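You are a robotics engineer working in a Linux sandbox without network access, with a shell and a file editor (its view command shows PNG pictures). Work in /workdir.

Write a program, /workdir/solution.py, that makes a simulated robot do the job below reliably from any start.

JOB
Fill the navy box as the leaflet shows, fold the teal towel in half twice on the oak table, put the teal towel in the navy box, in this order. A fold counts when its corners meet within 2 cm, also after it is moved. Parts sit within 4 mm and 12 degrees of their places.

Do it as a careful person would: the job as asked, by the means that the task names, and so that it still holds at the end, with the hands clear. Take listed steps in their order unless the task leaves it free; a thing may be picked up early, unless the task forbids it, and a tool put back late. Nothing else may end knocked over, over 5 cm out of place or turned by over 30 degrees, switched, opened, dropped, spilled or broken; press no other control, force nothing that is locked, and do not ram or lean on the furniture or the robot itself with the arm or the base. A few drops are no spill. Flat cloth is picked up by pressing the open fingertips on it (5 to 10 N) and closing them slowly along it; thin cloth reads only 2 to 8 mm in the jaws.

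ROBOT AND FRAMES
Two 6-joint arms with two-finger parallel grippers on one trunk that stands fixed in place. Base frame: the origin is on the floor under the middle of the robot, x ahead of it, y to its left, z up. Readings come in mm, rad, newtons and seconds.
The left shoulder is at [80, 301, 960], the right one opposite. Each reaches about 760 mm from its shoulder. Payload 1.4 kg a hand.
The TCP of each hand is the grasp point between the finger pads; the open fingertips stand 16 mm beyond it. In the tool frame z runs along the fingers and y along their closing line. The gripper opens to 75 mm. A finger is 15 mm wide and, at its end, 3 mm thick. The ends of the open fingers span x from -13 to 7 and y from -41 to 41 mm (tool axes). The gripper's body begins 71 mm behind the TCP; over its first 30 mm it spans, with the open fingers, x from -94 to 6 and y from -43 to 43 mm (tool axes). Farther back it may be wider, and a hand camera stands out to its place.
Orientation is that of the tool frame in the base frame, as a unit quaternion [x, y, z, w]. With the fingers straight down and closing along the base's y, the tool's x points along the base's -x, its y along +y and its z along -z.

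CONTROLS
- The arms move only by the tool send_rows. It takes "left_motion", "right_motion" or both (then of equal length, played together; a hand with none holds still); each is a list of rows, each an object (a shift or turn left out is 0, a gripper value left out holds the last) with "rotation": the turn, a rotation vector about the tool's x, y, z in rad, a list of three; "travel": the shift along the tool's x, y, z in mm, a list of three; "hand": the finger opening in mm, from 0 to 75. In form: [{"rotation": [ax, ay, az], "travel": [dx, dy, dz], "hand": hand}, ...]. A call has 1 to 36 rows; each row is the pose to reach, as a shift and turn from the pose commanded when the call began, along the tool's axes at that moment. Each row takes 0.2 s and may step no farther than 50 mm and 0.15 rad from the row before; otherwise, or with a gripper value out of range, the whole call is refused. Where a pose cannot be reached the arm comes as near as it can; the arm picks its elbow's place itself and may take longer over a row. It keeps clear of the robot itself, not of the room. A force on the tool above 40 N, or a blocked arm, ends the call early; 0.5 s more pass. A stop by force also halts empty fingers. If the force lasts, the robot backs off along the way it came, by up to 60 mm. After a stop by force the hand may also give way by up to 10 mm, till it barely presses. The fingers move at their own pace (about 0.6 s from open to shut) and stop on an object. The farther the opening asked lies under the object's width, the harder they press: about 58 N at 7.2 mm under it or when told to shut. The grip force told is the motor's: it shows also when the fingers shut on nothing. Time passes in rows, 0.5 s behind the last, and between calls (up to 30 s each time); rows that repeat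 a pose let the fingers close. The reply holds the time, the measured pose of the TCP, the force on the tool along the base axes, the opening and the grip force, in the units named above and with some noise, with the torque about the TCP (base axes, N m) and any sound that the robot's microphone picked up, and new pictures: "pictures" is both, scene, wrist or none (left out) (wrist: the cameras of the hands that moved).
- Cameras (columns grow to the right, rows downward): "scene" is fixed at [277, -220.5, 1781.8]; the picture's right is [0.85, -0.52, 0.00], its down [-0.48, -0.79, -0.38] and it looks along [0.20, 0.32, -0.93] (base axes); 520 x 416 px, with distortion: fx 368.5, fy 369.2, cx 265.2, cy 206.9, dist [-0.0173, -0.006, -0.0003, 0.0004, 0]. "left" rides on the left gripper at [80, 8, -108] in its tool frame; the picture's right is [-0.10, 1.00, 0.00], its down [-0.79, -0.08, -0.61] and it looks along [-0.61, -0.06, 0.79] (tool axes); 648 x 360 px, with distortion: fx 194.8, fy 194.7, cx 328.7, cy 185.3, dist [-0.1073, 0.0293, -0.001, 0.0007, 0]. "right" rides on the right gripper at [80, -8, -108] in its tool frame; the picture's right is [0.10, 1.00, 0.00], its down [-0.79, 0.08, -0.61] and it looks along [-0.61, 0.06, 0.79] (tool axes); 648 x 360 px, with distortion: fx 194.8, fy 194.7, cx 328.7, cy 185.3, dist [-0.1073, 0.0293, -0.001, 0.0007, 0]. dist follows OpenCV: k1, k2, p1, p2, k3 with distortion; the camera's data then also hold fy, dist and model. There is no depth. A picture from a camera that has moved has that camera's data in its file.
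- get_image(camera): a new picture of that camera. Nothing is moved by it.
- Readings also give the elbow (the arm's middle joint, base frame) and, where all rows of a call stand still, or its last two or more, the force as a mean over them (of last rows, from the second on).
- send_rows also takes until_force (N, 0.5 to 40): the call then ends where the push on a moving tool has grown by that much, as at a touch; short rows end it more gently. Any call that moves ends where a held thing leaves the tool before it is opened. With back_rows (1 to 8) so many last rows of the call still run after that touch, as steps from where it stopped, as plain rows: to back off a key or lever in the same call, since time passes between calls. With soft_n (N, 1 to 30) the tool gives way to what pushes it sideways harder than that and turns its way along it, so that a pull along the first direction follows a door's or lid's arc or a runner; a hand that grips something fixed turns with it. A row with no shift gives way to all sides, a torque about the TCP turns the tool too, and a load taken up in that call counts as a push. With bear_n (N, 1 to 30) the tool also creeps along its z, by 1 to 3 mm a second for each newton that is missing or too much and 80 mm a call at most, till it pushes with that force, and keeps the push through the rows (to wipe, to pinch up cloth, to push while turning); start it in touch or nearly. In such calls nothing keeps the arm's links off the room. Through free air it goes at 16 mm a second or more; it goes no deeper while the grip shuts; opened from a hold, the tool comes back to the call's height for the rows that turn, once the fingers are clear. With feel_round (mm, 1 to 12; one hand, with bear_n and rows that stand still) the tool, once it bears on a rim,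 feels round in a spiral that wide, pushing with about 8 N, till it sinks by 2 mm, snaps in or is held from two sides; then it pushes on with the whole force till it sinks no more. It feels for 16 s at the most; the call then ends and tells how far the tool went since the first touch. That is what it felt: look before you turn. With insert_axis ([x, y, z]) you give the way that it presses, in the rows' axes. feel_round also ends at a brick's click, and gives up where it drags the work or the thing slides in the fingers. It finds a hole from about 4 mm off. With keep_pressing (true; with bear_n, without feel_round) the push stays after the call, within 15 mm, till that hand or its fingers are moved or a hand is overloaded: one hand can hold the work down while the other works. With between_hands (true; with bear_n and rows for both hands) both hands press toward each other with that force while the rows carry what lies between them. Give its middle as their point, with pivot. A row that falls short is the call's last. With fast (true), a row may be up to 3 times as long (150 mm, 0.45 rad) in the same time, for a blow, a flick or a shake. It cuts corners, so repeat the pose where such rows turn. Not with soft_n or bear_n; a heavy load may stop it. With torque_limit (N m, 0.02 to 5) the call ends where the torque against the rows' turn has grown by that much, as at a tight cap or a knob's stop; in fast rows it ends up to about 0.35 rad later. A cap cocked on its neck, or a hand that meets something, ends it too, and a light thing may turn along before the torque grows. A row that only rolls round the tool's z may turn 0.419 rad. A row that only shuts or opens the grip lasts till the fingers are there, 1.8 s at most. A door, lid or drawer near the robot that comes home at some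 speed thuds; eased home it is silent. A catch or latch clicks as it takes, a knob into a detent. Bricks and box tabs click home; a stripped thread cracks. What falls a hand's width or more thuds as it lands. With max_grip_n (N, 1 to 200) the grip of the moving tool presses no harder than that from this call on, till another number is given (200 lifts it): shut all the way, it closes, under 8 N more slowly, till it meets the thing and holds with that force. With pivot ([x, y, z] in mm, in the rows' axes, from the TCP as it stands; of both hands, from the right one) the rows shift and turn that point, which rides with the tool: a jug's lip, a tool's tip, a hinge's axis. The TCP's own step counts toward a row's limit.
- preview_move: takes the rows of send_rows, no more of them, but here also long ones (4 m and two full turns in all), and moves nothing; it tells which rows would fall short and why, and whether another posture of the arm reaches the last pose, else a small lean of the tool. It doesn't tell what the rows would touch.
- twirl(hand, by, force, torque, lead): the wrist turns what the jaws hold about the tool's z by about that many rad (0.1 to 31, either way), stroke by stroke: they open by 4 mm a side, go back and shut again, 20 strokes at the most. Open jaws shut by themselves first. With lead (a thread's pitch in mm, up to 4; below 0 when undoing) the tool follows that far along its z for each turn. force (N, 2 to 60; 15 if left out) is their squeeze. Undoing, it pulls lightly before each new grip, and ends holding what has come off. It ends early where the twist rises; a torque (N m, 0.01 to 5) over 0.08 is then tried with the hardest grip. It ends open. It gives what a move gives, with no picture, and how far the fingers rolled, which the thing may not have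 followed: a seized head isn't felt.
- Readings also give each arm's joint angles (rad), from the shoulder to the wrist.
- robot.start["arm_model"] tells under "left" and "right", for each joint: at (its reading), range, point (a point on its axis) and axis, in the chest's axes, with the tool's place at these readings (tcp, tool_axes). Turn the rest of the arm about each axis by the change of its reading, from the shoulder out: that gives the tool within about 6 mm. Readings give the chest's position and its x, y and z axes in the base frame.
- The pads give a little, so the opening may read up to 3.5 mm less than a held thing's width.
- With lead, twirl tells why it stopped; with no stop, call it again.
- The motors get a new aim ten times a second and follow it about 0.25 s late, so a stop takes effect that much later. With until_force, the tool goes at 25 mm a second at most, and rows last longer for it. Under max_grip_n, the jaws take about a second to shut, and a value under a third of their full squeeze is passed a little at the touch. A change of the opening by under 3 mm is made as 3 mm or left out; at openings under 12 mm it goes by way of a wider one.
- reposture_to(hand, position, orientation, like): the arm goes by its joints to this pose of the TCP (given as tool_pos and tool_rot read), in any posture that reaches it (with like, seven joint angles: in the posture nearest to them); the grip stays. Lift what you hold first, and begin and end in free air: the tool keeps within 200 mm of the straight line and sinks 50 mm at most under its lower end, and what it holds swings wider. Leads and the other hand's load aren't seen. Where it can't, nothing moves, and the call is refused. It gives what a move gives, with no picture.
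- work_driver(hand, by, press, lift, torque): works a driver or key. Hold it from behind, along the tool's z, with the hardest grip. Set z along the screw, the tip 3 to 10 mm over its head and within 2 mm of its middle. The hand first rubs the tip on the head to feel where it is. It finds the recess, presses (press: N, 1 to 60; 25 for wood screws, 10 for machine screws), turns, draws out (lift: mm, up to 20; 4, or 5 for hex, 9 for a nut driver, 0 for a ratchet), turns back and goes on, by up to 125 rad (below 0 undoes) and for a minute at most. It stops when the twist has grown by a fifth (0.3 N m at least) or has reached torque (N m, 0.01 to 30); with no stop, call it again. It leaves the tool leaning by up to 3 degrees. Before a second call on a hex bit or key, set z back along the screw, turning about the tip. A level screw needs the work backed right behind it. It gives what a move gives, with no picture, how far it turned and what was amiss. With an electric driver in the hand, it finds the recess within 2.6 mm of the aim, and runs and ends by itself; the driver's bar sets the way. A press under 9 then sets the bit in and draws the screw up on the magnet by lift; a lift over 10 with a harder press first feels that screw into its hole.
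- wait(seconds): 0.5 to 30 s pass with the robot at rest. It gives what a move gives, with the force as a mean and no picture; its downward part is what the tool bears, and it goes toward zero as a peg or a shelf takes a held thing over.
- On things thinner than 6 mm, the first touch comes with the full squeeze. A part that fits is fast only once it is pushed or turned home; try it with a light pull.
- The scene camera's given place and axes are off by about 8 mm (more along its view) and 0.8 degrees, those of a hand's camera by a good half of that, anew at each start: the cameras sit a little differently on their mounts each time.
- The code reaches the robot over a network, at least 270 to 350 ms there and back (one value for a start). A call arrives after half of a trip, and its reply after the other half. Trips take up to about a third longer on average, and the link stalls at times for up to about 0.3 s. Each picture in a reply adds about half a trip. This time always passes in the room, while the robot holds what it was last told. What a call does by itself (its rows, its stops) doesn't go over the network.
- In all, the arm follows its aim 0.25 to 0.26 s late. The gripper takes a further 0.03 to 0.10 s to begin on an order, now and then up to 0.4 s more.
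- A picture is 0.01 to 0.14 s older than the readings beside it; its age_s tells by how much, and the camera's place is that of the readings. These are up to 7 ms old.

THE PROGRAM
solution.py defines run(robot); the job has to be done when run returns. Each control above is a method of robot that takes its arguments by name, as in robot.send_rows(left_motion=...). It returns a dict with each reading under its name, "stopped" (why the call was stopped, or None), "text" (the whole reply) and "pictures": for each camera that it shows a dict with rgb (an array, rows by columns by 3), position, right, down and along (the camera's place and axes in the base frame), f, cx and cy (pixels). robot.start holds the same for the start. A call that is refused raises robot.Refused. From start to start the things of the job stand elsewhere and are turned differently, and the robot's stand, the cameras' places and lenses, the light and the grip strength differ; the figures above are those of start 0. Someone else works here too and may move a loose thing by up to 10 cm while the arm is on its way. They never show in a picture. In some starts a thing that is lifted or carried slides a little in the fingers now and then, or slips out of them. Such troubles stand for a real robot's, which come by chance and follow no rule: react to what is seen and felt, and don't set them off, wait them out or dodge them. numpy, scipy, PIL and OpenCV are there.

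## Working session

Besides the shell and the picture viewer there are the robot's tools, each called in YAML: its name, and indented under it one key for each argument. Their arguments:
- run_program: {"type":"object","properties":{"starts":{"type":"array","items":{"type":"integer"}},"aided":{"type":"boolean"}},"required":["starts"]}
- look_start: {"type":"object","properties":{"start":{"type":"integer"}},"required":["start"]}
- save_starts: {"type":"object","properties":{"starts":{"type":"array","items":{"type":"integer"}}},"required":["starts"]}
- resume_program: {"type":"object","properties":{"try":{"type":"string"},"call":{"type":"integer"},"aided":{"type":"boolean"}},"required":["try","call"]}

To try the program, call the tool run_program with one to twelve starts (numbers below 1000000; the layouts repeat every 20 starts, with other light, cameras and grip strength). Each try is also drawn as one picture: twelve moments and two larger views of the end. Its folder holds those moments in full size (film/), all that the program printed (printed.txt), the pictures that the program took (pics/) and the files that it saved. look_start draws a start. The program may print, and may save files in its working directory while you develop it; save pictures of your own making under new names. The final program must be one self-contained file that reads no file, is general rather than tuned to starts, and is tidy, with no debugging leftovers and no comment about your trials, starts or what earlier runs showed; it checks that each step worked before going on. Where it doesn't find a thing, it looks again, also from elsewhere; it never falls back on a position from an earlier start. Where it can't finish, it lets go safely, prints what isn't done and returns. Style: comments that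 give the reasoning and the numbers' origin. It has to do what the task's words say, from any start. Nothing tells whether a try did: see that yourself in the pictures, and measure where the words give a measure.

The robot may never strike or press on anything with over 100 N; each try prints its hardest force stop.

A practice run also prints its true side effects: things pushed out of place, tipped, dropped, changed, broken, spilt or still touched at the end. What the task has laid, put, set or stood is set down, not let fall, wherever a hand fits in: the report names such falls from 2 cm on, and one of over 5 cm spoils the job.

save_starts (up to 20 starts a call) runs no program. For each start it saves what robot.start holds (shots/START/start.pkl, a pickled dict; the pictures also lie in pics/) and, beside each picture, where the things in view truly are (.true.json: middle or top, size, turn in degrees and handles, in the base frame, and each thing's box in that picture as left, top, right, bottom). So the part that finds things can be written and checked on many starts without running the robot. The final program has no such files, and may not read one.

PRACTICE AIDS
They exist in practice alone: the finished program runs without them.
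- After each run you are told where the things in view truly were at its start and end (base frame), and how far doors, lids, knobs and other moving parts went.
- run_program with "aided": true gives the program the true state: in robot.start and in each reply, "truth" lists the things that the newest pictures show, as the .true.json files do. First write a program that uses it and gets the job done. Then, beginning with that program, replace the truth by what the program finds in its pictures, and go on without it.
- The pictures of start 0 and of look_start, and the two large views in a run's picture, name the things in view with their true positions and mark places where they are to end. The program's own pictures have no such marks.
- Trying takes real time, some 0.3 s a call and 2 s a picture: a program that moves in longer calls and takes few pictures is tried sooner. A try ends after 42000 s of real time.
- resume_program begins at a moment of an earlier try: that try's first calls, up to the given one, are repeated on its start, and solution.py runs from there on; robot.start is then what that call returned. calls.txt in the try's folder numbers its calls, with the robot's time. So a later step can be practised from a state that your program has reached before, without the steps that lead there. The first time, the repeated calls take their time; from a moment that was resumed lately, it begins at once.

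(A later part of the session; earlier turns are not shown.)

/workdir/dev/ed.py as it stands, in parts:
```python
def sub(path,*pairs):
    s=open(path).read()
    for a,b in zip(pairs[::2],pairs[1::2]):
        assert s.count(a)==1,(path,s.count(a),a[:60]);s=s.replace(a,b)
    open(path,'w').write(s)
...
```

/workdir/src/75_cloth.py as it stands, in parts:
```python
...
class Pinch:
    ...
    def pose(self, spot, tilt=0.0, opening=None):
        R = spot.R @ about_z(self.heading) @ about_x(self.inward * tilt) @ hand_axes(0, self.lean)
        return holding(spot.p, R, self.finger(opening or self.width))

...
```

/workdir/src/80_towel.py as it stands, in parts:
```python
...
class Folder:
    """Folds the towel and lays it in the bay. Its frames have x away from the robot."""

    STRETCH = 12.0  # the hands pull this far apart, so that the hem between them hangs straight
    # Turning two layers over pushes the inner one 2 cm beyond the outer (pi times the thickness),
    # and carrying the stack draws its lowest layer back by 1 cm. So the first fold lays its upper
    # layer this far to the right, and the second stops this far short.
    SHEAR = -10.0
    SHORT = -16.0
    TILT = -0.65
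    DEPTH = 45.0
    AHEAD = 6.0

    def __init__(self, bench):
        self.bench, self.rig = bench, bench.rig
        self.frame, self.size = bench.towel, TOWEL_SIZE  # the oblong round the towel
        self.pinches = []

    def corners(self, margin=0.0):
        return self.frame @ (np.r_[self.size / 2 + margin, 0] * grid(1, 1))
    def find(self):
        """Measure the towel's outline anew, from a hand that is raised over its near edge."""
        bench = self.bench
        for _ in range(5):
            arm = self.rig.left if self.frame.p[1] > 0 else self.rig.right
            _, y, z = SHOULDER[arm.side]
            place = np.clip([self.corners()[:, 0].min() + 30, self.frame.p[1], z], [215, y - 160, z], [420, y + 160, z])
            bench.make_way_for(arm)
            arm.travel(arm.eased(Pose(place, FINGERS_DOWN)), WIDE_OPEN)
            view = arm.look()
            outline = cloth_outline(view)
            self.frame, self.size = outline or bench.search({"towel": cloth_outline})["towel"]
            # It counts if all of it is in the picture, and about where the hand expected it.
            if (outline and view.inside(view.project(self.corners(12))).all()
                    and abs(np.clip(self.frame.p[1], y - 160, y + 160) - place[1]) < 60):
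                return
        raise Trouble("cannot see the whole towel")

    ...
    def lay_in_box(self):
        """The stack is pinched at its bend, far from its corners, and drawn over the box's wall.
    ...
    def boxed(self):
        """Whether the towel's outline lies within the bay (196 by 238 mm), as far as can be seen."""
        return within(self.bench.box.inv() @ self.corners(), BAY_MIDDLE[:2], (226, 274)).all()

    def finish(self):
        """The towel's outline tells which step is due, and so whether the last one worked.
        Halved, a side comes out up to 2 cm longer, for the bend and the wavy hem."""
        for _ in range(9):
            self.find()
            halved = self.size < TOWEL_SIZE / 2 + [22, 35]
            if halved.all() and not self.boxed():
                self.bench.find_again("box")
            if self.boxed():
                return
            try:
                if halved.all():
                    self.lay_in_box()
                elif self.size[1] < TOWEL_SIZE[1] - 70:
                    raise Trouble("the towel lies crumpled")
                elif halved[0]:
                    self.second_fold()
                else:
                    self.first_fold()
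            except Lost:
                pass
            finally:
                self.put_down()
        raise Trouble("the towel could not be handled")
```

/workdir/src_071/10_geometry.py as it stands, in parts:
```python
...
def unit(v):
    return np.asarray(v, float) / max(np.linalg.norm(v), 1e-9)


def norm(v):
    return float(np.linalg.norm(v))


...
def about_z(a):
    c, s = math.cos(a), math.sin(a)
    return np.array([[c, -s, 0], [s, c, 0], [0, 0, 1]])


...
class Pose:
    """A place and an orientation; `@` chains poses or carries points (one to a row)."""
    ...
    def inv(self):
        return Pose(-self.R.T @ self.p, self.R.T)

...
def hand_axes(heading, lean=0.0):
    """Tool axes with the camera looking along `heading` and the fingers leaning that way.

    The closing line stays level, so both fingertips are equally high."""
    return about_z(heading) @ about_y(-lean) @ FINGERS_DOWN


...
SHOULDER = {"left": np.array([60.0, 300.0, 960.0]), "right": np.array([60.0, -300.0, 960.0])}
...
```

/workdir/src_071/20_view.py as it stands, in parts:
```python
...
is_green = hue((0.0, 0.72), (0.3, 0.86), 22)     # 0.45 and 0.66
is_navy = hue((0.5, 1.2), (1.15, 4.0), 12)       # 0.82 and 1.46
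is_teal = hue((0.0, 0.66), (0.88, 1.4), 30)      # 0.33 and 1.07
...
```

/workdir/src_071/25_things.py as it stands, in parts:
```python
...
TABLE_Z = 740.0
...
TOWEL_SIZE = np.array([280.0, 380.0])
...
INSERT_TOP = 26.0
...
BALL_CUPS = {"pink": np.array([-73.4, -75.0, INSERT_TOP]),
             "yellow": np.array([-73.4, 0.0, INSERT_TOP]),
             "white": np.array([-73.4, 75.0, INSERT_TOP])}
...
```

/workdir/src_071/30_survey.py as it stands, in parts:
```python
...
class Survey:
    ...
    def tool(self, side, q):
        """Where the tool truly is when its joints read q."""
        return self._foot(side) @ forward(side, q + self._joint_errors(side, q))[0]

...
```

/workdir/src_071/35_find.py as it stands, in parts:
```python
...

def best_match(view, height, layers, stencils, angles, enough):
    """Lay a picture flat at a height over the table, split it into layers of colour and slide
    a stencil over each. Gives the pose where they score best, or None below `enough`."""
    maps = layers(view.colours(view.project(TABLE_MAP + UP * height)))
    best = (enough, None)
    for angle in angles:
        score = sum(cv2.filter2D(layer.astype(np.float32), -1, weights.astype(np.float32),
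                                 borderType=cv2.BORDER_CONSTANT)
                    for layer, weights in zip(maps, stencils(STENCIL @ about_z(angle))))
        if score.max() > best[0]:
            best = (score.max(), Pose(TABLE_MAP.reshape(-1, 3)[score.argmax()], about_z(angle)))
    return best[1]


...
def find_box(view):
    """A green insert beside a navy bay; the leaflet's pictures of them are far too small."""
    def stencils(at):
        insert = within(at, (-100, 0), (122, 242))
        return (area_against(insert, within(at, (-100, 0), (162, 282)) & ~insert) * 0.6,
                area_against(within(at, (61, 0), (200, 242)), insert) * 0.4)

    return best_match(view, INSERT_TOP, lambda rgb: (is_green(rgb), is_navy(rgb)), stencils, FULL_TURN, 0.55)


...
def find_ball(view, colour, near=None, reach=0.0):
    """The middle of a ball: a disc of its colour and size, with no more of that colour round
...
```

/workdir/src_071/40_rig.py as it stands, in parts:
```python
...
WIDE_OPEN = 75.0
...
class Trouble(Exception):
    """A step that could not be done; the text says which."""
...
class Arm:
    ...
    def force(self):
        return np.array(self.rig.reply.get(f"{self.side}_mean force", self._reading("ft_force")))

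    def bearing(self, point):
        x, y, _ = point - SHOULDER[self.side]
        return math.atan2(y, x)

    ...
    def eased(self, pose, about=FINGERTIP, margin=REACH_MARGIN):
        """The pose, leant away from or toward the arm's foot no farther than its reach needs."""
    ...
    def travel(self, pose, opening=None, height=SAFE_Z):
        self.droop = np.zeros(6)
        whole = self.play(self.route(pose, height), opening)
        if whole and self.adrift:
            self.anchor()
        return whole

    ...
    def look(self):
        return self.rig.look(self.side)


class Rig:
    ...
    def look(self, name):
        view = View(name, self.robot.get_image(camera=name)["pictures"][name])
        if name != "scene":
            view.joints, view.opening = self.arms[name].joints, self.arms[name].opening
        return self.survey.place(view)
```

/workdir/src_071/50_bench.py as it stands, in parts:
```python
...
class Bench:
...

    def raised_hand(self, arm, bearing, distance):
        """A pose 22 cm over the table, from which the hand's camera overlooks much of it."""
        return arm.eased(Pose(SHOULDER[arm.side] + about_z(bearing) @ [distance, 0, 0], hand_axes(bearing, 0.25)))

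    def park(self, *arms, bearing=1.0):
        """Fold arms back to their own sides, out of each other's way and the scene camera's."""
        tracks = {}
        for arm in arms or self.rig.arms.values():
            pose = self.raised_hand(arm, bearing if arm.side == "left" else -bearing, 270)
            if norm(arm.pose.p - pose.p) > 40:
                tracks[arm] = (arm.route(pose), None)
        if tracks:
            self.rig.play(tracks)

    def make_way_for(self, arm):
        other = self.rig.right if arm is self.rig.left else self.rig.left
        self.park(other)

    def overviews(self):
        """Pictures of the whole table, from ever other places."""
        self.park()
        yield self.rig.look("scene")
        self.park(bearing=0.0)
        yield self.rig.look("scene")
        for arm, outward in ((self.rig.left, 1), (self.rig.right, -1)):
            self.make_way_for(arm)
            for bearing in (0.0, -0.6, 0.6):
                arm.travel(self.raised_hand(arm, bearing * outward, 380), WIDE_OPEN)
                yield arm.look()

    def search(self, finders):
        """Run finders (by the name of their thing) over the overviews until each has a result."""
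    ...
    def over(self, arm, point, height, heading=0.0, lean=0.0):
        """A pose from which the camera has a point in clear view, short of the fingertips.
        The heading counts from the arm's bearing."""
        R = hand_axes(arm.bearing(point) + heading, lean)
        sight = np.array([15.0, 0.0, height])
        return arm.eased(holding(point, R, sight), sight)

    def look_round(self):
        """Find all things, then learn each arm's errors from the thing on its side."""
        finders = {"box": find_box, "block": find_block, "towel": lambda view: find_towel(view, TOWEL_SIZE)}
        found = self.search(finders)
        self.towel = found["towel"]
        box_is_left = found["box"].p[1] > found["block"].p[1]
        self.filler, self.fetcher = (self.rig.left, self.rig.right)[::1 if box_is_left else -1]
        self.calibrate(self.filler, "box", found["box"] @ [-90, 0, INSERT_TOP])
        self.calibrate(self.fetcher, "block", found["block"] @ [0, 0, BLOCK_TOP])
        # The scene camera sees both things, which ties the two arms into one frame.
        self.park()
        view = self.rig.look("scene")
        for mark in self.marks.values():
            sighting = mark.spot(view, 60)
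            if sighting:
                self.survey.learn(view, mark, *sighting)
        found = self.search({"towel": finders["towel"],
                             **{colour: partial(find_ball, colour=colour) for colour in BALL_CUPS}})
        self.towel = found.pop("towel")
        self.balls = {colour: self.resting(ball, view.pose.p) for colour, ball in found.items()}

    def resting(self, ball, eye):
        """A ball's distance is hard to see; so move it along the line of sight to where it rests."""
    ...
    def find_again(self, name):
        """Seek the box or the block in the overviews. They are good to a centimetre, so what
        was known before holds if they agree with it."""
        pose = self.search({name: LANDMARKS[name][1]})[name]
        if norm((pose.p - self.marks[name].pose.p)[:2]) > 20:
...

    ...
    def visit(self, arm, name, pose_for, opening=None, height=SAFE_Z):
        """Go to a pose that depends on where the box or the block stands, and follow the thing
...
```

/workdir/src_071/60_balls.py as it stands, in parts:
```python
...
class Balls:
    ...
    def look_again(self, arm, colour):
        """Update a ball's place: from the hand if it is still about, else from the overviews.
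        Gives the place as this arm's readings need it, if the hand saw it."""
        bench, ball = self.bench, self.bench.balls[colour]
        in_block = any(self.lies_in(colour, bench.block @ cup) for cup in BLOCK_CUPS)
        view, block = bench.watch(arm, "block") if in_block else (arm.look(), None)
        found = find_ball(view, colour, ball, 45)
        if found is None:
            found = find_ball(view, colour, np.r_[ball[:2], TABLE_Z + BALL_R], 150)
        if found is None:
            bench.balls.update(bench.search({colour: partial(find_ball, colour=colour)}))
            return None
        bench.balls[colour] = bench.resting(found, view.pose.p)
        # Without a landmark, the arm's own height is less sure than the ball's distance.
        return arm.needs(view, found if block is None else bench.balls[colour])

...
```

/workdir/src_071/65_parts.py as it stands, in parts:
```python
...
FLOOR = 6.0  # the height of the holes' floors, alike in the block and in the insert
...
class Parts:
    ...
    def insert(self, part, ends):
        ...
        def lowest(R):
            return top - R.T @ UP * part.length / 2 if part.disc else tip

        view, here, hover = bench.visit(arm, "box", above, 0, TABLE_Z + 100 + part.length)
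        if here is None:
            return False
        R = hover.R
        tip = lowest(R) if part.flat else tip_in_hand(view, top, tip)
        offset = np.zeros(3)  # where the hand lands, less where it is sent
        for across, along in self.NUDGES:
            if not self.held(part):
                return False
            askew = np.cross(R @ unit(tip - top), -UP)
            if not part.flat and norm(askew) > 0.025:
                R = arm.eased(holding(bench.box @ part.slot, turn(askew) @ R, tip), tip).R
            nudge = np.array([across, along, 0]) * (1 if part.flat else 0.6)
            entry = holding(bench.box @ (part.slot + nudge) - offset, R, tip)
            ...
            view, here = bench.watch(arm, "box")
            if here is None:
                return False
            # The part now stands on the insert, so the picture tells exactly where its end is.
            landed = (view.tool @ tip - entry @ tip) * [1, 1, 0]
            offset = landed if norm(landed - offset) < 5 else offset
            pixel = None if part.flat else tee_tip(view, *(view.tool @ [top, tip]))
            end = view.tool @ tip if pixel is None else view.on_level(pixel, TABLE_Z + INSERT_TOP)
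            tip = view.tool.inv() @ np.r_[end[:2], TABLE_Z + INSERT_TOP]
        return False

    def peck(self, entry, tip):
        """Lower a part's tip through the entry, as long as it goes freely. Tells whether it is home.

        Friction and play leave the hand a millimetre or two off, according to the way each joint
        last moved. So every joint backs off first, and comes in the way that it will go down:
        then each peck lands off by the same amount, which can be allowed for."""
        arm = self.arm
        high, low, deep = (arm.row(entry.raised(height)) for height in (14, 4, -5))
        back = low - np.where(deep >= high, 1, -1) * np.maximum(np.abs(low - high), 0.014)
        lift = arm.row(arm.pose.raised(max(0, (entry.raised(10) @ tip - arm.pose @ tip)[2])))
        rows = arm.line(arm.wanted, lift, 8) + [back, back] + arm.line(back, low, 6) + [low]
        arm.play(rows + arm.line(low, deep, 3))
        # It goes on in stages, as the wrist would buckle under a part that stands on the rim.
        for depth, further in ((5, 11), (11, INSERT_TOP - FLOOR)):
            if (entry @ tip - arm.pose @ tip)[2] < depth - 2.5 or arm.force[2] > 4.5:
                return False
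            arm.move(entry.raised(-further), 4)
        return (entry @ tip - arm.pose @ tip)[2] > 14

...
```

```bash
cd /workdir && cat dev/ed.py; cat > dev/x.py <<'E'
from ed import *
sub('src/50_bench.py','''    def raised_hand(self, arm, bearing, distance):
        """A pose 22 cm over the table, from which the hand's camera overlooks much of it."""
        return arm.eased(Pose(SHOULDER[arm.side] + about_z(bearing) @ [distance, 0, 0], hand_axes(bearing, 0.25)))
''','''    def raised_hand(self, arm, bearing, distance, lean):
        """A pose 22 cm over the table, from which the hand's camera overlooks much of it."""
        return arm.eased(Pose(SHOULDER[arm.side] + about_z(bearing) @ [distance, 0, 0], hand_axes(bearing, lean)))

    def nearer_arm(self, point):
        return self.rig.left if point[1] > 0 else self.rig.right
''')
sub('src/50_bench.py','else -bearing, 270)','else -bearing, 270, 0.25)')
sub('src/50_bench.py','''            for bearing in (0.0, -0.6, 0.6):
                arm.travel(self.raised_hand(arm, bearing * outward, 380), WIDE_OPEN)
                yield arm.look()
''','''            for bearing, distance in ((0.0, 190), (0.6, 240), (-0.6, 240), (0.0, 340)):
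                arm.travel(self.raised_hand(arm, bearing * outward, distance, 0.0))
                yield arm.look()
''')
sub('src/50_bench.py','''        found = self.search({"towel": finders["towel"],
                             **{colour: partial(find_ball, colour=colour) for colour in BALL_CUPS}})
        self.towel = found.pop("towel")
        self.balls = {colour: self.resting(ball, view.pose.p) for colour, ball in found.items()}
''','''        self.towel = self.search({"towel": finders["towel"]})["towel"]
        for colour in BALL_CUPS:
            self.seek_ball(colour)

    def seek_ball(self, colour):
        """Find a ball anywhere. A pale patch may pass for one in a single picture, so the nearer
        hand is pointed at each find for a second look; it stays high and well short of the leaflet."""
        for view in self.overviews():
            ball = find_ball(view, colour)
            if ball is not None:
                arm = self.nearer_arm(ball)
                distance = norm((ball - SHOULDER[arm.side])[:2])
                lean = np.clip(math.atan2(distance - 330, 200), 0, 0.9)
                self.make_way_for(arm)
                arm.travel(self.raised_hand(arm, np.clip(arm.bearing(ball), -0.8, 0.8), np.clip(distance, 230, 330), lean))
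                view = arm.look()
                ball = find_ball(view, colour, ball, 45)
            if ball is not None:
                self.balls[colour] = self.resting(ball, view.pose.p)
                return
        raise Trouble(f"cannot find the {colour} ball")
''')
sub('src/60_balls.py','bench.balls.update(bench.search({colour: partial(find_ball, colour=colour)}))','bench.seek_ball(colour)')
sub('src/35_find.py','''    """A green insert beside a navy bay; the leaflet's pictures of them are far too small."""
''','''    """A green insert beside a navy bay, in which the towel may lie. The leaflet's pictures of
    them are far too small to match."""
    def layers(rgb):
        return is_green(rgb), is_navy(rgb) | is_teal(rgb)

''')
sub('src/35_find.py','lambda rgb: (is_green(rgb), is_navy(rgb)), stencils','layers, stencils')
sub('src/65_parts.py','''            tip = view.tool.inv() @ np.r_[end[:2], TABLE_Z + INSERT_TOP]
''','''            shown = view.tool.inv() @ np.r_[end[:2], TABLE_Z + INSERT_TOP] - top
            tip = top + unit(shown) * max(norm(shown), length - 2)  # any more than that is in the hole
''')
sub('src/65_parts.py','''        offset = np.zeros(3)  # where''','''        length = norm(tip - top)
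        offset = np.zeros(3)  # where''')
sub('src/65_parts.py','''        for depth, further in ((5, 11), (11, INSERT_TOP - FLOOR)):
            if (entry @ tip - arm.pose @ tip)[2] < depth - 2.5 or arm.force[2] > 4.5:''','''        for depth, force, further in ((5, 4.5, 11), (11, 6.5, INSERT_TOP - FLOOR)):
            if (entry @ tip - arm.pose @ tip)[2] < depth - 2.5 or arm.force[2] > force:''')
sub('src/80_towel.py','arm = self.rig.left if self.frame.p[1] > 0 else self.rig.right','arm = bench.nearer_arm(self.frame.p)')
sub('src/80_towel.py','''        for _ in range(9):
            self.find()
            halved = self.size < TOWEL_SIZE / 2 + [22, 35]
            if halved.all() and not self.boxed():
                self.bench.find_again("box")
            if self.boxed():
                return
            try:
                if halved.all():
                    self.lay_in_box()
''','''        bench, laid = self.bench, False
        for _ in range(9):
            self.find()
            halved = self.size < TOWEL_SIZE / 2 + [22, 35]
            if laid and not self.boxed():
                bench.visit(bench.filler, "box", lambda box: bench.over(bench.filler, box @ BALL_CUPS["yellow"], 170))
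            if self.boxed():
                return
            try:
                if halved.all():
                    laid = True
                    self.lay_in_box()
''')
sub('src/80_towel.py','SHORT = -16.0','SHORT = -14.0')
sub('src/80_towel.py','AHEAD = 6.0','AHEAD = 8.0')
sub('src/75_cloth.py','2: 9.6,','2: 10.8,')
E
python3 dev/x.py && sh dev/b.sh
```

```text
def sub(path,*pairs):
    s=open(path).read()
    for a,b in zip(pairs[::2],pairs[1::2]):
        assert s.count(a)==1,(path,s.count(a),a[:60]);s=s.replace(a,b)
    open(path,'w').write(s)
def between(path,a,b,new):
    s=open(path).read();i=s.index(a);j=s.index(b,i) if b else len(s)
    open(path,'w').write(s[:i]+new+s[j:])
2521 lines
```

run_program:
  starts: [44,41,48,52,53,54,55,56,57,58,59,60]
  aided: true

```text
start 44: the program ran to its end; ended at 760 s after 418 calls; force stops 0; side effects: none; picture: runs/079_start44/film.png
truly, at the start (base frame, mm): white gift ball middle [363.0, 558.0, 761.0], turned 81.0 degrees; yellow gift ball middle [232.0, 397.0, 761.0], turned -93.0 degrees; pink gift ball middle [465.0, 548.0, 761.0], turned 68.0 degrees; orange golf tee middle [297.0, 391.0, 781.0], turned -98.0 degrees; orange golf tee middle [332.0, 387.0, 781.0], turned -98.0 degrees; orange golf tee middle [368.0, 383.0, 781.0], turned -98.0 degrees; orange golf tee middle [403.0, 378.0, 781.0], turned -98.0 degrees; silver pitch repairer middle [451.0, 370.0, 782.0], turned -98.0 degrees; red ball marker middle [500.0, 364.0, 766.0], turned -98.0 degrees; teal towel middle [363.0, 115.0, 743.0], its own corners [[207.0, 303.0, 743.0], [231.0, -76.0, 743.0], [510.0, -69.0, 743.0], [485.0, 311.0, 745.0]], 100% lying open; oak table top [540.0, 100.0, 740.0], turned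 -90.0 degrees; navy box top [461.0, -235.0, 746.0], turned -90.0 degrees; wooden stock block middle [407.0, 414.0, 751.0], turned -98.0 degrees; navy box middle [400.0, -235.0, 757.0], turned -90.0 degrees
truly, at the end (base frame, mm): white gift ball middle [327.0, -160.0, 777.0], turned -121.0 degrees; yellow gift ball middle [327.0, -235.0, 777.0], turned 128.0 degrees; pink gift ball middle [327.0, -310.0, 777.0], turned -105.0 degrees; orange golf tee middle [269.0, -226.0, 781.0], turned -75.0 degrees; orange golf tee middle [267.0, -195.0, 781.0], turned -121.0 degrees; orange golf tee middle [268.0, -163.0, 781.0], turned -110.0 degrees; orange golf tee middle [268.0, -132.0, 781.0], turned -103.0 degrees; silver pitch repairer middle [269.0, -268.0, 782.0], turned -90.0 degrees; red ball marker middle [267.0, -323.0, 766.0], turned -90.0 degrees; teal towel middle [468.0, -253.0, 759.0], its own corners [[402.0, -159.0, 754.0], [399.0, -165.0, 767.0], [403.0, -165.0, 773.0], [403.0, -169.0, 749.0]], 27% lying open; oak table top [540.0, 100.0, 740.0], turned -90.0 degrees; navy box top [461.0, -235.0, 746.0], turned -90.0 degrees; wooden stock block middle [405.0, 419.0, 751.0], turned -98.0 degrees; navy box middle [400.0, -235.0, 757.0], turned -90.0 degrees
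Done.

start 41: the program ran to its end; ended at 771 s after 406 calls; force stops 0; side effects: none; picture: runs/079_start41/film.png
truly, at the start (base frame, mm): white gift ball middle [305.0, 432.0, 761.0], turned 110.0 degrees; yellow gift ball middle [629.0, 479.0, 761.0], turned 8.0 degrees; pink gift ball middle [480.0, 465.0, 773.0], turned -180.0 degrees; orange golf tee middle [369.0, 395.0, 781.0], turned -90.0 degrees; orange golf tee middle [404.0, 396.0, 781.0], turned -90.0 degrees; orange golf tee middle [440.0, 396.0, 781.0], turned -90.0 degrees; orange golf tee middle [476.0, 396.0, 781.0], turned -90.0 degrees; silver pitch repairer middle [524.0, 395.0, 782.0], turned -90.0 degrees; red ball marker middle [574.0, 395.0, 766.0], turned -90.0 degrees; teal towel middle [525.0, 139.0, 743.0], its own corners [[379.0, 335.0, 743.0], [383.0, -45.0, 743.0], [662.0, -53.0, 743.0], [658.0, 328.0, 745.0]], 100% lying open; oak table top [640.0, 100.0, 740.0], turned -90.0 degrees; navy box top [561.0, -235.0, 746.0], turned -90.0 degrees; navy box middle [500.0, -235.0, 757.0], turned -90.0 degrees; wooden stock block middle [475.0, 432.0, 751.0], turned -90.0 degrees
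truly, at the end (base frame, mm): white gift ball middle [427.0, -160.0, 777.0], turned -84.0 degrees; yellow gift ball middle [427.0, -235.0, 777.0], turned -137.0 degrees; pink gift ball middle [427.0, -310.0, 777.0], turned 70.0 degrees; orange golf tee middle [368.0, -227.0, 781.0], turned -134.0 degrees; orange golf tee middle [368.0, -195.0, 781.0], turned -135.0 degrees; orange golf tee middle [369.0, -164.0, 781.0], turned -112.0 degrees; orange golf tee middle [368.0, -133.0, 781.0], turned -103.0 degrees; silver pitch repairer middle [368.0, -268.0, 782.0], turned -90.0 degrees; red ball marker middle [368.0, -322.0, 766.0], turned -90.0 degrees; teal towel middle [565.0, -250.0, 759.0], its own corners [[495.0, -155.0, 754.0], [498.0, -157.0, 766.0], [499.0, -166.0, 771.0], [498.0, -167.0, 749.0]], 26% lying open; oak table top [640.0, 100.0, 740.0], turned -90.0 degrees; navy box top [561.0, -235.0, 746.0], turned -90.0 degrees; wooden stock block middle [474.0, 435.0, 751.0], turned -90.0 degrees; navy box middle [500.0, -235.0, 757.0], turned -90.0 degrees
Done.

start 48: the program ran to its end; ended at 720 s after 375 calls; force stops 0; side effects: none; picture: runs/079_start48/film.png
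truly, at the start (base frame, mm): white gift ball middle [649.0, 503.0, 761.0], turned -113.0 degrees; yellow gift ball middle [612.0, 366.0, 761.0], turned -71.0 degrees; pink gift ball middle [415.0, 590.0, 761.0], turned 15.0 degrees; orange golf tee middle [315.0, 341.0, 781.0], turned -90.0 degrees; orange golf tee middle [350.0, 342.0, 781.0], turned -90.0 degrees; orange golf tee middle [386.0, 342.0, 781.0], turned -90.0 degrees; orange golf tee middle [422.0, 342.0, 781.0], turned -90.0 degrees; silver pitch repairer middle [470.0, 341.0, 782.0], turned -90.0 degrees; red ball marker middle [520.0, 341.0, 766.0], turned -90.0 degrees; teal towel middle [506.0, 89.0, 743.0], its own corners [[352.0, 279.0, 743.0], [372.0, -101.0, 743.0], [651.0, -96.0, 743.0], [630.0, 284.0, 745.0]], 100% lying open; oak table top [590.0, 50.0, 740.0], turned -90.0 degrees; navy box top [511.0, -285.0, 746.0], turned -90.0 degrees; wooden stock block middle [421.0, 379.0, 751.0], turned -90.0 degrees; navy box middle [450.0, -285.0, 757.0], turned -90.0 degrees
truly, at the end (base frame, mm): white gift ball middle [377.0, -210.0, 777.0], turned 110.0 degrees; yellow gift ball middle [377.0, -285.0, 777.0], turned 145.0 degrees; pink gift ball middle [377.0, -360.0, 777.0], turned -174.0 degrees; orange golf tee middle [318.0, -274.0, 781.0], turned -131.0 degrees; orange golf tee middle [318.0, -244.0, 781.0], turned -121.0 degrees; silver pitch repairer middle [318.0, -317.0, 782.0], turned -90.0 degrees; red ball marker middle [318.0, -371.0, 766.0], turned -90.0 degrees; teal towel middle [502.0, -295.0, 759.0], its own corners [[422.0, -213.0, 755.0], [421.0, -215.0, 766.0], [422.0, -223.0, 770.0], [425.0, -220.0, 749.0]], 27% lying open; oak table top [590.0, 50.0,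 740.0], turned -90.0 degrees; navy box top [511.0, -285.0, 746.0], turned -90.0 degrees; wooden stock block middle [422.0, 379.0, 751.0], turned -90.0 degrees; navy box middle [450.0, -285.0, 757.0], turned -90.0 degrees
Done.

start 52: the program ran to its end; ended at 695 s after 385 calls; force stops 0; side effects: none; picture: runs/079_start52/film.png
truly, at the start (base frame, mm): white gift ball middle [381.0, 582.0, 761.0], turned -11.0 degrees; yellow gift ball middle [665.0, 368.0, 761.0], turned -10.0 degrees; pink gift ball middle [597.0, 580.0, 761.0], turned -14.0 degrees; orange golf tee middle [309.0, 384.0, 781.0], turned -95.0 degrees; orange golf tee middle [345.0, 382.0, 781.0], turned -95.0 degrees; orange golf tee middle [381.0, 379.0, 781.0], turned -95.0 degrees; orange golf tee middle [416.0, 376.0, 781.0], turned -95.0 degrees; silver pitch repairer middle [464.0, 371.0, 782.0], turned -95.0 degrees; red ball marker middle [514.0, 367.0, 766.0], turned -95.0 degrees; teal towel middle [470.0, 98.0, 743.0], its own corners [[326.0, 296.0, 743.0], [327.0, -85.0, 743.0], [605.0, -95.0, 743.0], [604.0, 286.0, 745.0]], 100% lying open; oak table top [590.0, 100.0, 740.0], turned -90.0 degrees; navy box top [511.0, -235.0, 746.0], turned -90.0 degrees; wooden stock block middle [418.0, 413.0, 751.0], turned -95.0 degrees; navy box middle [450.0, -235.0, 757.0], turned -90.0 degrees
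truly, at the end (base frame, mm): white gift ball middle [377.0, -160.0, 777.0], turned 141.0 degrees; yellow gift ball middle [377.0, -235.0, 777.0], turned -145.0 degrees; pink gift ball middle [377.0, -310.0, 777.0], turned 175.0 degrees; orange golf tee middle [319.0, -225.0, 781.0], turned -103.0 degrees; orange golf tee middle [319.0, -193.0, 781.0], turned -118.0 degrees; orange golf tee middle [317.0, -164.0, 781.0], turned -115.0 degrees; orange golf tee middle [319.0, -131.0, 781.0], turned -105.0 degrees; silver pitch repairer middle [317.0, -268.0, 782.0], turned -90.0 degrees; red ball marker middle [318.0, -323.0, 766.0], turned -90.0 degrees; teal towel middle [517.0, -248.0, 759.0], its own corners [[450.0, -152.0, 755.0], [455.0, -155.0, 766.0], [460.0, -162.0, 773.0], [454.0, -159.0, 749.0]], 26% lying open; oak table top [590.0, 100.0, 740.0], turned -90.0 degrees; navy box top [511.0, -235.0, 746.0], turned -90.0 degrees; wooden stock block middle [419.0, 414.0, 751.0], turned -94.0 degrees; navy box middle [450.0, -235.0, 757.0], turned -90.0 degrees
Done.

start 53: the program ran to its end; ended at 687 s after 351 calls; force stops 0; side effects: none; picture: runs/079_start53/film.png
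truly, at the start (base frame, mm): white gift ball middle [630.0, 428.0, 761.0], turned -135.0 degrees; yellow gift ball middle [341.0, 489.0, 761.0], turned 105.0 degrees; pink gift ball middle [379.0, 405.0, 773.0], turned -93.0 degrees; orange golf tee middle [344.0, 337.0, 781.0], turned -93.0 degrees; orange golf tee middle [379.0, 336.0, 781.0], turned -93.0 degrees; orange golf tee middle [415.0, 334.0, 781.0], turned -93.0 degrees; orange golf tee middle [451.0, 332.0, 781.0], turned -93.0 degrees; silver pitch repairer middle [499.0, 329.0, 782.0], turned -93.0 degrees; red ball marker middle [549.0, 326.0, 766.0], turned -93.0 degrees; teal towel middle [563.0, 71.0, 743.0], its own corners [[404.0, 256.0, 743.0], [435.0, -123.0, 743.0], [713.0, -110.0, 743.0], [682.0, 269.0, 745.0]], 100% lying open; oak table top [640.0, 50.0, 740.0], turned -90.0 degrees; navy box top [561.0, -285.0, 746.0], turned -90.0 degrees; navy box middle [500.0, -285.0, 757.0], turned -90.0 degrees; wooden stock block middle [452.0, 369.0, 751.0], turned -93.0 degrees
truly, at the end (base frame, mm): white gift ball middle [427.0, -210.0, 777.0], turned -134.0 degrees; yellow gift ball middle [427.0, -285.0, 777.0], turned 63.0 degrees; pink gift ball middle [427.0, -360.0, 777.0], turned -167.0 degrees; orange golf tee middle [369.0, -275.0, 781.0], turned -152.0 degrees; orange golf tee middle [369.0, -245.0, 781.0], turned -145.0 degrees; orange golf tee middle [369.0, -214.0, 781.0], turned -134.0 degrees; orange golf tee middle [369.0, -181.0, 781.0], turned -124.0 degrees; silver pitch repairer middle [367.0, -318.0, 782.0], turned -90.0 degrees; red ball marker middle [367.0, -373.0, 766.0], turned -90.0 degrees; teal towel middle [562.0, -298.0, 758.0], its own corners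 [[488.0, -209.0, 755.0], [484.0, -215.0, 764.0], [487.0, -224.0, 770.0], [490.0, -217.0, 749.0]], 27% lying open; oak table top [640.0, 50.0, 740.0], turned -90.0 degrees; navy box top [561.0, -285.0, 746.0], turned -90.0 degrees; wooden stock block middle [448.0, 370.0, 751.0], turned -93.0 degrees; navy box middle [500.0, -285.0, 757.0], turned -90.0 degrees
Done.

start 54: the program ran to its end; ended at 975 s after 498 calls; force stops 0; side effects: none; picture: runs/079_start54/film.png
truly, at the start (base frame, mm): white gift ball middle [671.0, 379.0, 761.0], turned -27.0 degrees; yellow gift ball middle [424.0, 549.0, 761.0], turned -74.0 degrees; pink gift ball middle [598.0, 331.0, 761.0], turned 121.0 degrees; orange golf tee middle [319.0, 345.0, 781.0], turned -90.0 degrees; orange golf tee middle [354.0, 346.0, 781.0], turned -90.0 degrees; orange golf tee middle [390.0, 346.0, 781.0], turned -90.0 degrees; orange golf tee middle [426.0, 346.0, 781.0], turned -90.0 degrees; silver pitch repairer middle [474.0, 345.0, 782.0], turned -90.0 degrees; red ball marker middle [524.0, 345.0, 766.0], turned -90.0 degrees; teal towel middle [508.0, 72.0, 743.0], its own corners [[360.0, 267.0, 743.0], [369.0, -114.0, 743.0], [647.0, -118.0, 743.0], [638.0, 263.0, 745.0]], 100% lying open; oak table top [590.0, 50.0, 740.0], turned -90.0 degrees; navy box top [511.0, -285.0, 746.0], turned -90.0 degrees; wooden stock block middle [425.0, 382.0, 751.0], turned -90.0 degrees; navy box middle [450.0, -285.0, 757.0], turned -90.0 degrees
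truly, at the end (base frame, mm): white gift ball middle [378.0, -210.0, 777.0], turned 140.0 degrees; yellow gift ball middle [378.0, -285.0, 777.0], turned 115.0 degrees; pink gift ball middle [379.0, -360.0, 777.0], turned -33.0 degrees; orange golf tee middle [318.0, -274.0, 781.0], turned -135.0 degrees; orange golf tee middle [321.0, -243.0, 781.0], turned -105.0 degrees; orange golf tee middle [321.0, -212.0, 781.0], turned -105.0 degrees; orange golf tee middle [319.0, -183.0, 781.0], turned -100.0 degrees; silver pitch repairer middle [313.0, -370.0, 781.0], turned 90.0 degrees; red ball marker middle [525.0, 343.0, 766.0], turned -90.0 degrees; teal towel middle [508.0, 72.0, 743.0], its own corners [[360.0, 267.0, 743.0], [368.0, -114.0, 743.0], [647.0, -118.0, 743.0], [638.0, 263.0, 745.0]], 100% lying open; oak table top [590.0, 50.0, 740.0], turned -90.0 degrees; navy box top [512.0, -285.0, 746.0], turned -90.0 degrees; wooden stock block middle [426.0, 381.0, 751.0], turned -90.0 degrees; navy box middle [451.0, -285.0, 757.0], turned -90.0 degrees
Not done: box pitch repairer (the pitch repairer is not in its place); box ball marker; clear the towel; fold the towel twice and lay it in the box

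start 55: the program ran to its end; ended at 342 s after 177 calls; force stops 0; side effects: none; picture: runs/079_start55/film.png
truly, at the start (base frame, mm): white gift ball middle [537.0, 347.0, 761.0], turned 102.0 degrees; yellow gift ball middle [559.0, 453.0, 761.0], turned 8.0 degrees; pink gift ball middle [316.0, 575.0, 761.0], turned -87.0 degrees; orange golf tee middle [269.0, 395.0, 781.0], turned -90.0 degrees; orange golf tee middle [304.0, 396.0, 781.0], turned -90.0 degrees; orange golf tee middle [340.0, 396.0, 781.0], turned -90.0 degrees; orange golf tee middle [376.0, 396.0, 781.0], turned -90.0 degrees; silver pitch repairer middle [424.0, 395.0, 782.0], turned -90.0 degrees; red ball marker middle [474.0, 395.0, 766.0], turned -90.0 degrees; teal towel middle [432.0, 142.0, 743.0], its own corners [[287.0, 339.0, 743.0], [290.0, -42.0, 743.0], [568.0, -50.0, 743.0], [565.0, 331.0, 745.0]], 100% lying open; oak table top [540.0, 100.0, 740.0], turned -90.0 degrees; navy box top [461.0, -235.0, 746.0], turned -90.0 degrees; wooden stock block middle [375.0, 432.0, 751.0], turned -90.0 degrees; navy box middle [400.0, -235.0, 757.0], turned -90.0 degrees; leaflet middle [690.0, 87.0, 873.0], turned -89.0 degrees
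truly, at the end (base frame, mm): white gift ball middle [327.0, -160.0, 777.0], turned -8.0 degrees; yellow gift ball middle [327.0, -235.0, 777.0], turned -129.0 degrees; pink gift ball middle [327.0, -310.0, 777.0], turned 72.0 degrees; orange golf tee middle [267.0, 392.0, 781.0], turned -90.0 degrees; orange golf tee middle [304.0, 396.0, 781.0], turned -95.0 degrees; orange golf tee middle [340.0, 395.0, 781.0], turned -90.0 degrees; orange golf tee middle [375.0, 393.0, 781.0], turned -91.0 degrees; silver pitch repairer middle [422.0, 394.0, 782.0], turned -90.0 degrees; red ball marker middle [476.0, 396.0, 766.0], turned -90.0 degrees; teal towel middle [432.0, 142.0, 743.0], its own corners [[287.0, 339.0, 743.0], [290.0, -42.0, 743.0], [568.0, -50.0, 743.0], [565.0, 331.0, 745.0]], 100% lying open; oak table top [540.0, 100.0, 740.0], turned -90.0 degrees; navy box top [461.0, -235.0, 746.0], turned -90.0 degrees; wooden stock block middle [376.0, 432.0, 751.0], turned -90.0 degrees; navy box middle [400.0, -235.0, 757.0], turned -90.0 degrees
Not done: box tee 1 (the tee 1 stands out of reach); box tee 2; box tee 3; box tee 4; box pitch repairer; box ball marker; clear the towel; fold the towel twice and lay it in the box

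start 56: the program ran to its end; ended at 716 s after 383 calls; force stops 0; side effects: none; picture: runs/079_start56/film.png
truly, at the start (base frame, mm): white gift ball middle [692.0, 350.0, 761.0], turned -152.0 degrees; yellow gift ball middle [616.0, 491.0, 761.0], turned 177.0 degrees; pink gift ball middle [372.0, 510.0, 761.0], turned -47.0 degrees; orange golf tee middle [319.0, 345.0, 781.0], turned -90.0 degrees; orange golf tee middle [354.0, 346.0, 781.0], turned -90.0 degrees; orange golf tee middle [390.0, 346.0, 781.0], turned -90.0 degrees; orange golf tee middle [426.0, 346.0, 781.0], turned -90.0 degrees; silver pitch repairer middle [474.0, 345.0, 782.0], turned -90.0 degrees; red ball marker middle [524.0, 345.0, 766.0], turned -90.0 degrees; teal towel middle [473.0, 55.0, 743.0], its own corners [[328.0, 252.0, 743.0], [331.0, -129.0, 743.0], [609.0, -136.0, 743.0], [606.0, 244.0, 745.0]], 100% lying open; oak table top [590.0, 50.0, 740.0], turned -90.0 degrees; navy box top [511.0, -285.0, 746.0], turned -90.0 degrees; wooden stock block middle [425.0, 382.0, 751.0], turned -90.0 degrees; navy box middle [450.0, -285.0, 757.0], turned -90.0 degrees
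truly, at the end (base frame, mm): white gift ball middle [377.0, -210.0, 777.0], turned 74.0 degrees; yellow gift ball middle [377.0, -285.0, 777.0], turned 9.0 degrees; pink gift ball middle [377.0, -360.0, 777.0], turned 124.0 degrees; orange golf tee middle [318.0, -275.0, 781.0], turned -128.0 degrees; orange golf tee middle [318.0, -244.0, 781.0], turned -117.0 degrees; orange golf tee middle [318.0, -213.0, 781.0], turned -108.0 degrees; orange golf tee middle [317.0, -181.0, 781.0], turned -103.0 degrees; silver pitch repairer middle [318.0, -317.0, 782.0], turned -91.0 degrees; red ball marker middle [317.0, -372.0, 766.0], turned -90.0 degrees; teal towel middle [514.0, -295.0, 759.0], its own corners [[439.0, -215.0, 754.0], [451.0, -198.0, 764.0], [449.0, -211.0, 767.0], [444.0, -208.0, 749.0]], 27% lying open; oak table top [590.0, 50.0, 740.0], turned -90.0 degrees; navy box top [511.0, -285.0, 746.0], turned -90.0 degrees; wooden stock block middle [426.0, 382.0, 751.0], turned -90.0 degrees; navy box middle [450.0, -285.0, 757.0], turned -90.0 degrees
Done.

start 57: the program ran to its end; ended at 696 s after 370 calls; force stops 0; side effects: none; picture: runs/079_start57/film.png
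truly, at the start (base frame, mm): white gift ball middle [366.0, 292.0, 761.0], turned -100.0 degrees; yellow gift ball middle [589.0, 487.0, 761.0], turned 61.0 degrees; pink gift ball middle [456.0, 527.0, 761.0], turned -142.0 degrees; orange golf tee middle [443.0, 314.0, 781.0], turned -85.0 degrees; orange golf tee middle [478.0, 318.0, 781.0], turned -85.0 degrees; orange golf tee middle [514.0, 321.0, 781.0], turned -85.0 degrees; orange golf tee middle [550.0, 324.0, 781.0], turned -85.0 degrees; silver pitch repairer middle [597.0, 327.0, 782.0], turned -85.0 degrees; red ball marker middle [647.0, 331.0, 766.0], turned -85.0 degrees; teal towel middle [576.0, 66.0, 743.0], its own corners [[437.0, 267.0, 743.0], [428.0, -114.0, 743.0], [706.0, -130.0, 743.0], [715.0, 251.0, 745.0]], 100% lying open; oak table top [690.0, 50.0, 740.0], turned -90.0 degrees; navy box top [611.0, -285.0, 746.0], turned -90.0 degrees; navy box middle [550.0, -285.0, 757.0], turned -90.0 degrees; wooden stock block middle [545.0, 360.0, 751.0], turned -85.0 degrees
truly, at the end (base frame, mm): white gift ball middle [477.0, -210.0, 777.0], turned -94.0 degrees; yellow gift ball middle [477.0, -285.0, 777.0], turned 43.0 degrees; pink gift ball middle [477.0, -360.0, 777.0], turned 171.0 degrees; orange golf tee middle [418.0, -274.0, 781.0], turned -147.0 degrees; orange golf tee middle [419.0, -243.0, 781.0], turned -142.0 degrees; orange golf tee middle [418.0, -213.0, 781.0], turned -134.0 degrees; orange golf tee middle [419.0, -181.0, 781.0], turned -125.0 degrees; silver pitch repairer middle [417.0, -317.0, 782.0], turned -90.0 degrees; red ball marker middle [417.0, -373.0, 766.0], turned -90.0 degrees; teal towel middle [607.0, -298.0, 759.0], its own corners [[522.0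, -219.0, 754.0], [521.0, -232.0, 766.0], [527.0, -227.0, 774.0], [528.0, -224.0, 749.0]], 27% lying open; oak table top [690.0, 50.0, 740.0], turned -90.0 degrees; navy box top [611.0, -285.0, 746.0], turned -90.0 degrees; wooden stock block middle [543.0, 360.0, 751.0], turned -85.0 degrees; navy box middle [550.0, -285.0, 757.0], turned -90.0 degrees
Done.

start 58: the program ran to its end; ended at 701 s after 367 calls; force stops 0; side effects: none; picture: runs/079_start58/film.png
truly, at the start (base frame, mm): white gift ball middle [493.0, 465.0, 761.0], turned 170.0 degrees; yellow gift ball middle [663.0, 346.0, 761.0], turned 80.0 degrees; pink gift ball middle [360.0, 454.0, 761.0], turned -113.0 degrees; orange golf tee middle [369.0, 295.0, 781.0], turned -90.0 degrees; orange golf tee middle [404.0, 296.0, 781.0], turned -90.0 degrees; orange golf tee middle [440.0, 296.0, 781.0], turned -90.0 degrees; orange golf tee middle [476.0, 296.0, 781.0], turned -90.0 degrees; silver pitch repairer middle [524.0, 295.0, 782.0], turned -90.0 degrees; red ball marker middle [574.0, 295.0, 766.0], turned -90.0 degrees; teal towel middle [468.0, 21.0, 743.0], its own corners [[301.0, 199.0, 743.0], [348.0, -178.0, 743.0], [626.0, -154.0, 743.0], [578.0, 224.0, 745.0]], 100% lying open; oak table top [640.0, 0.0, 740.0], turned -90.0 degrees; navy box top [561.0, -335.0, 746.0], turned -90.0 degrees; navy box middle [500.0, -335.0, 757.0], turned -90.0 degrees; wooden stock block middle [475.0, 332.0, 751.0], turned -90.0 degrees
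truly, at the end (base frame, mm): white gift ball middle [427.0, -260.0, 777.0], turned 7.0 degrees; yellow gift ball middle [427.0, -335.0, 777.0], turned -52.0 degrees; pink gift ball middle [427.0, -410.0, 777.0], turned 60.0 degrees; orange golf tee middle [367.0, -325.0, 781.0], turned -133.0 degrees; orange golf tee middle [367.0, -294.0, 781.0], turned -127.0 degrees; orange golf tee middle [367.0, -263.0, 781.0], turned -116.0 degrees; orange golf tee middle [368.0, -231.0, 781.0], turned -108.0 degrees; silver pitch repairer middle [368.0, -367.0, 782.0], turned -90.0 degrees; red ball marker middle [367.0, -423.0, 766.0], turned -90.0 degrees; teal towel middle [559.0, -356.0, 760.0], its own corners [[481.0, -272.0, 754.0], [481.0, -276.0, 766.0], [490.0, -273.0, 774.0], [488.0, -277.0, 749.0]], 26% lying open; oak table top [640.0, 0.0, 740.0], turned -90.0 degrees; navy box top [561.0, -335.0, 746.0], turned -90.0 degrees; wooden stock block middle [471.0, 332.0, 751.0], turned -90.0 degrees; navy box middle [500.0, -335.0, 757.0], turned -90.0 degrees
Done.

start 59: the program ran to its end; ended at 736 s after 377 calls; force stops 0; side effects: none; picture: runs/079_start59/film.png
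truly, at the start (base frame, mm): white gift ball middle [636.0, 490.0, 761.0], turned 135.0 degrees; yellow gift ball middle [420.0, 573.0, 761.0], turned -119.0 degrees; pink gift ball middle [538.0, 363.0, 761.0], turned -115.0 degrees; orange golf tee middle [230.0, 382.0, 781.0], turned -87.0 degrees; orange golf tee middle [265.0, 385.0, 781.0], turned -87.0 degrees; orange golf tee middle [301.0, 387.0, 781.0], turned -87.0 degrees; orange golf tee middle [337.0, 388.0, 781.0], turned -87.0 degrees; silver pitch repairer middle [385.0, 390.0, 782.0], turned -87.0 degrees; red ball marker middle [435.0, 392.0, 766.0], turned -87.0 degrees; teal towel middle [389.0, 139.0, 743.0], its own corners [[238.0, 331.0, 743.0], [253.0, -49.0, 743.0], [531.0, -48.0, 743.0], [516.0, 332.0, 745.0]], 100% lying open; oak table top [540.0, 100.0, 740.0], turned -90.0 degrees; navy box top [461.0, -235.0, 746.0], turned -90.0 degrees; wooden stock block middle [334.0, 425.0, 751.0], turned -87.0 degrees; navy box middle [400.0, -235.0, 757.0], turned -90.0 degrees
truly, at the end (base frame, mm): white gift ball middle [327.0, -160.0, 777.0], turned -84.0 degrees; yellow gift ball middle [327.0, -235.0, 777.0], turned 47.0 degrees; pink gift ball middle [327.0, -310.0, 777.0], turned 65.0 degrees; orange golf tee middle [268.0, -225.0, 781.0], turned -106.0 degrees; orange golf tee middle [269.0, -193.0, 781.0], turned -124.0 degrees; orange golf tee middle [269.0, -162.0, 781.0], turned -113.0 degrees; orange golf tee middle [269.0, -131.0, 781.0], turned -105.0 degrees; silver pitch repairer middle [268.0, -268.0, 782.0], turned -90.0 degrees; red ball marker middle [267.0, -321.0, 766.0], turned -90.0 degrees; teal towel middle [452.0, -247.0, 759.0], its own corners [[370.0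, -167.0, 754.0], [374.0, -169.0, 768.0], [368.0, -180.0, 769.0], [371.0, -175.0, 749.0]], 28% lying open; oak table top [540.0, 100.0, 740.0], turned -90.0 degrees; navy box top [461.0, -235.0, 746.0], turned -90.0 degrees; wooden stock block middle [331.0, 427.0, 751.0], turned -88.0 degrees; navy box middle [400.0, -235.0, 757.0], turned -90.0 degrees
Done.

start 60: the program ran to its end; ended at 695 s after 374 calls; force stops 0; side effects: none; picture: runs/079_start60/film.png
truly, at the start (base frame, mm): white gift ball middle [735.0, 386.0, 761.0], turned 12.0 degrees; yellow gift ball middle [394.0, 487.0, 761.0], turned -163.0 degrees; pink gift ball middle [488.0, 522.0, 761.0], turned -95.0 degrees; orange golf tee middle [384.0, 335.0, 781.0], turned -91.0 degrees; orange golf tee middle [419.0, 336.0, 781.0], turned -91.0 degrees; orange golf tee middle [455.0, 336.0, 781.0], turned -91.0 degrees; orange golf tee middle [491.0, 335.0, 781.0], turned -91.0 degrees; silver pitch repairer middle [539.0, 334.0, 782.0], turned -91.0 degrees; red ball marker middle [589.0, 333.0, 766.0], turned -91.0 degrees; teal towel middle [502.0, 53.0, 743.0], its own corners [[360.0, 252.0, 743.0], [357.0, -128.0, 743.0], [635.0, -141.0, 743.0], [638.0, 240.0, 745.0]], 100% lying open; oak table top [690.0, 50.0, 740.0], turned -90.0 degrees; navy box top [611.0, -285.0, 746.0], turned -90.0 degrees; navy box middle [550.0, -285.0, 757.0], turned -90.0 degrees; wooden stock block middle [490.0, 372.0, 751.0], turned -91.0 degrees
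truly, at the end (base frame, mm): white gift ball middle [477.0, -210.0, 777.0], turned -128.0 degrees; yellow gift ball middle [477.0, -285.0, 777.0], turned 27.0 degrees; pink gift ball middle [477.0, -360.0, 777.0], turned 89.0 degrees; orange golf tee middle [418.0, -275.0, 781.0], turned -126.0 degrees; orange golf tee middle [418.0, -244.0, 781.0], turned -120.0 degrees; orange golf tee middle [418.0, -212.0, 781.0], turned -112.0 degrees; orange golf tee middle [419.0, -181.0, 781.0], turned -101.0 degrees; silver pitch repairer middle [419.0, -317.0, 782.0], turned -90.0 degrees; red ball marker middle [418.0, -371.0, 766.0], turned -90.0 degrees; teal towel middle [605.0, -296.0, 759.0], its own corners [[524.0, -215.0, 754.0], [525.0, -217.0, 767.0], [526.0, -224.0, 771.0], [529.0, -222.0, 749.0]], 27% lying open; oak table top [690.0, 50.0, 740.0], turned -90.0 degrees; navy box top [611.0, -285.0, 746.0], turned -90.0 degrees; wooden stock block middle [491.0, 375.0, 751.0], turned -90.0 degrees; navy box middle [550.0, -285.0, 757.0], turned -90.0 degrees
Done.
```

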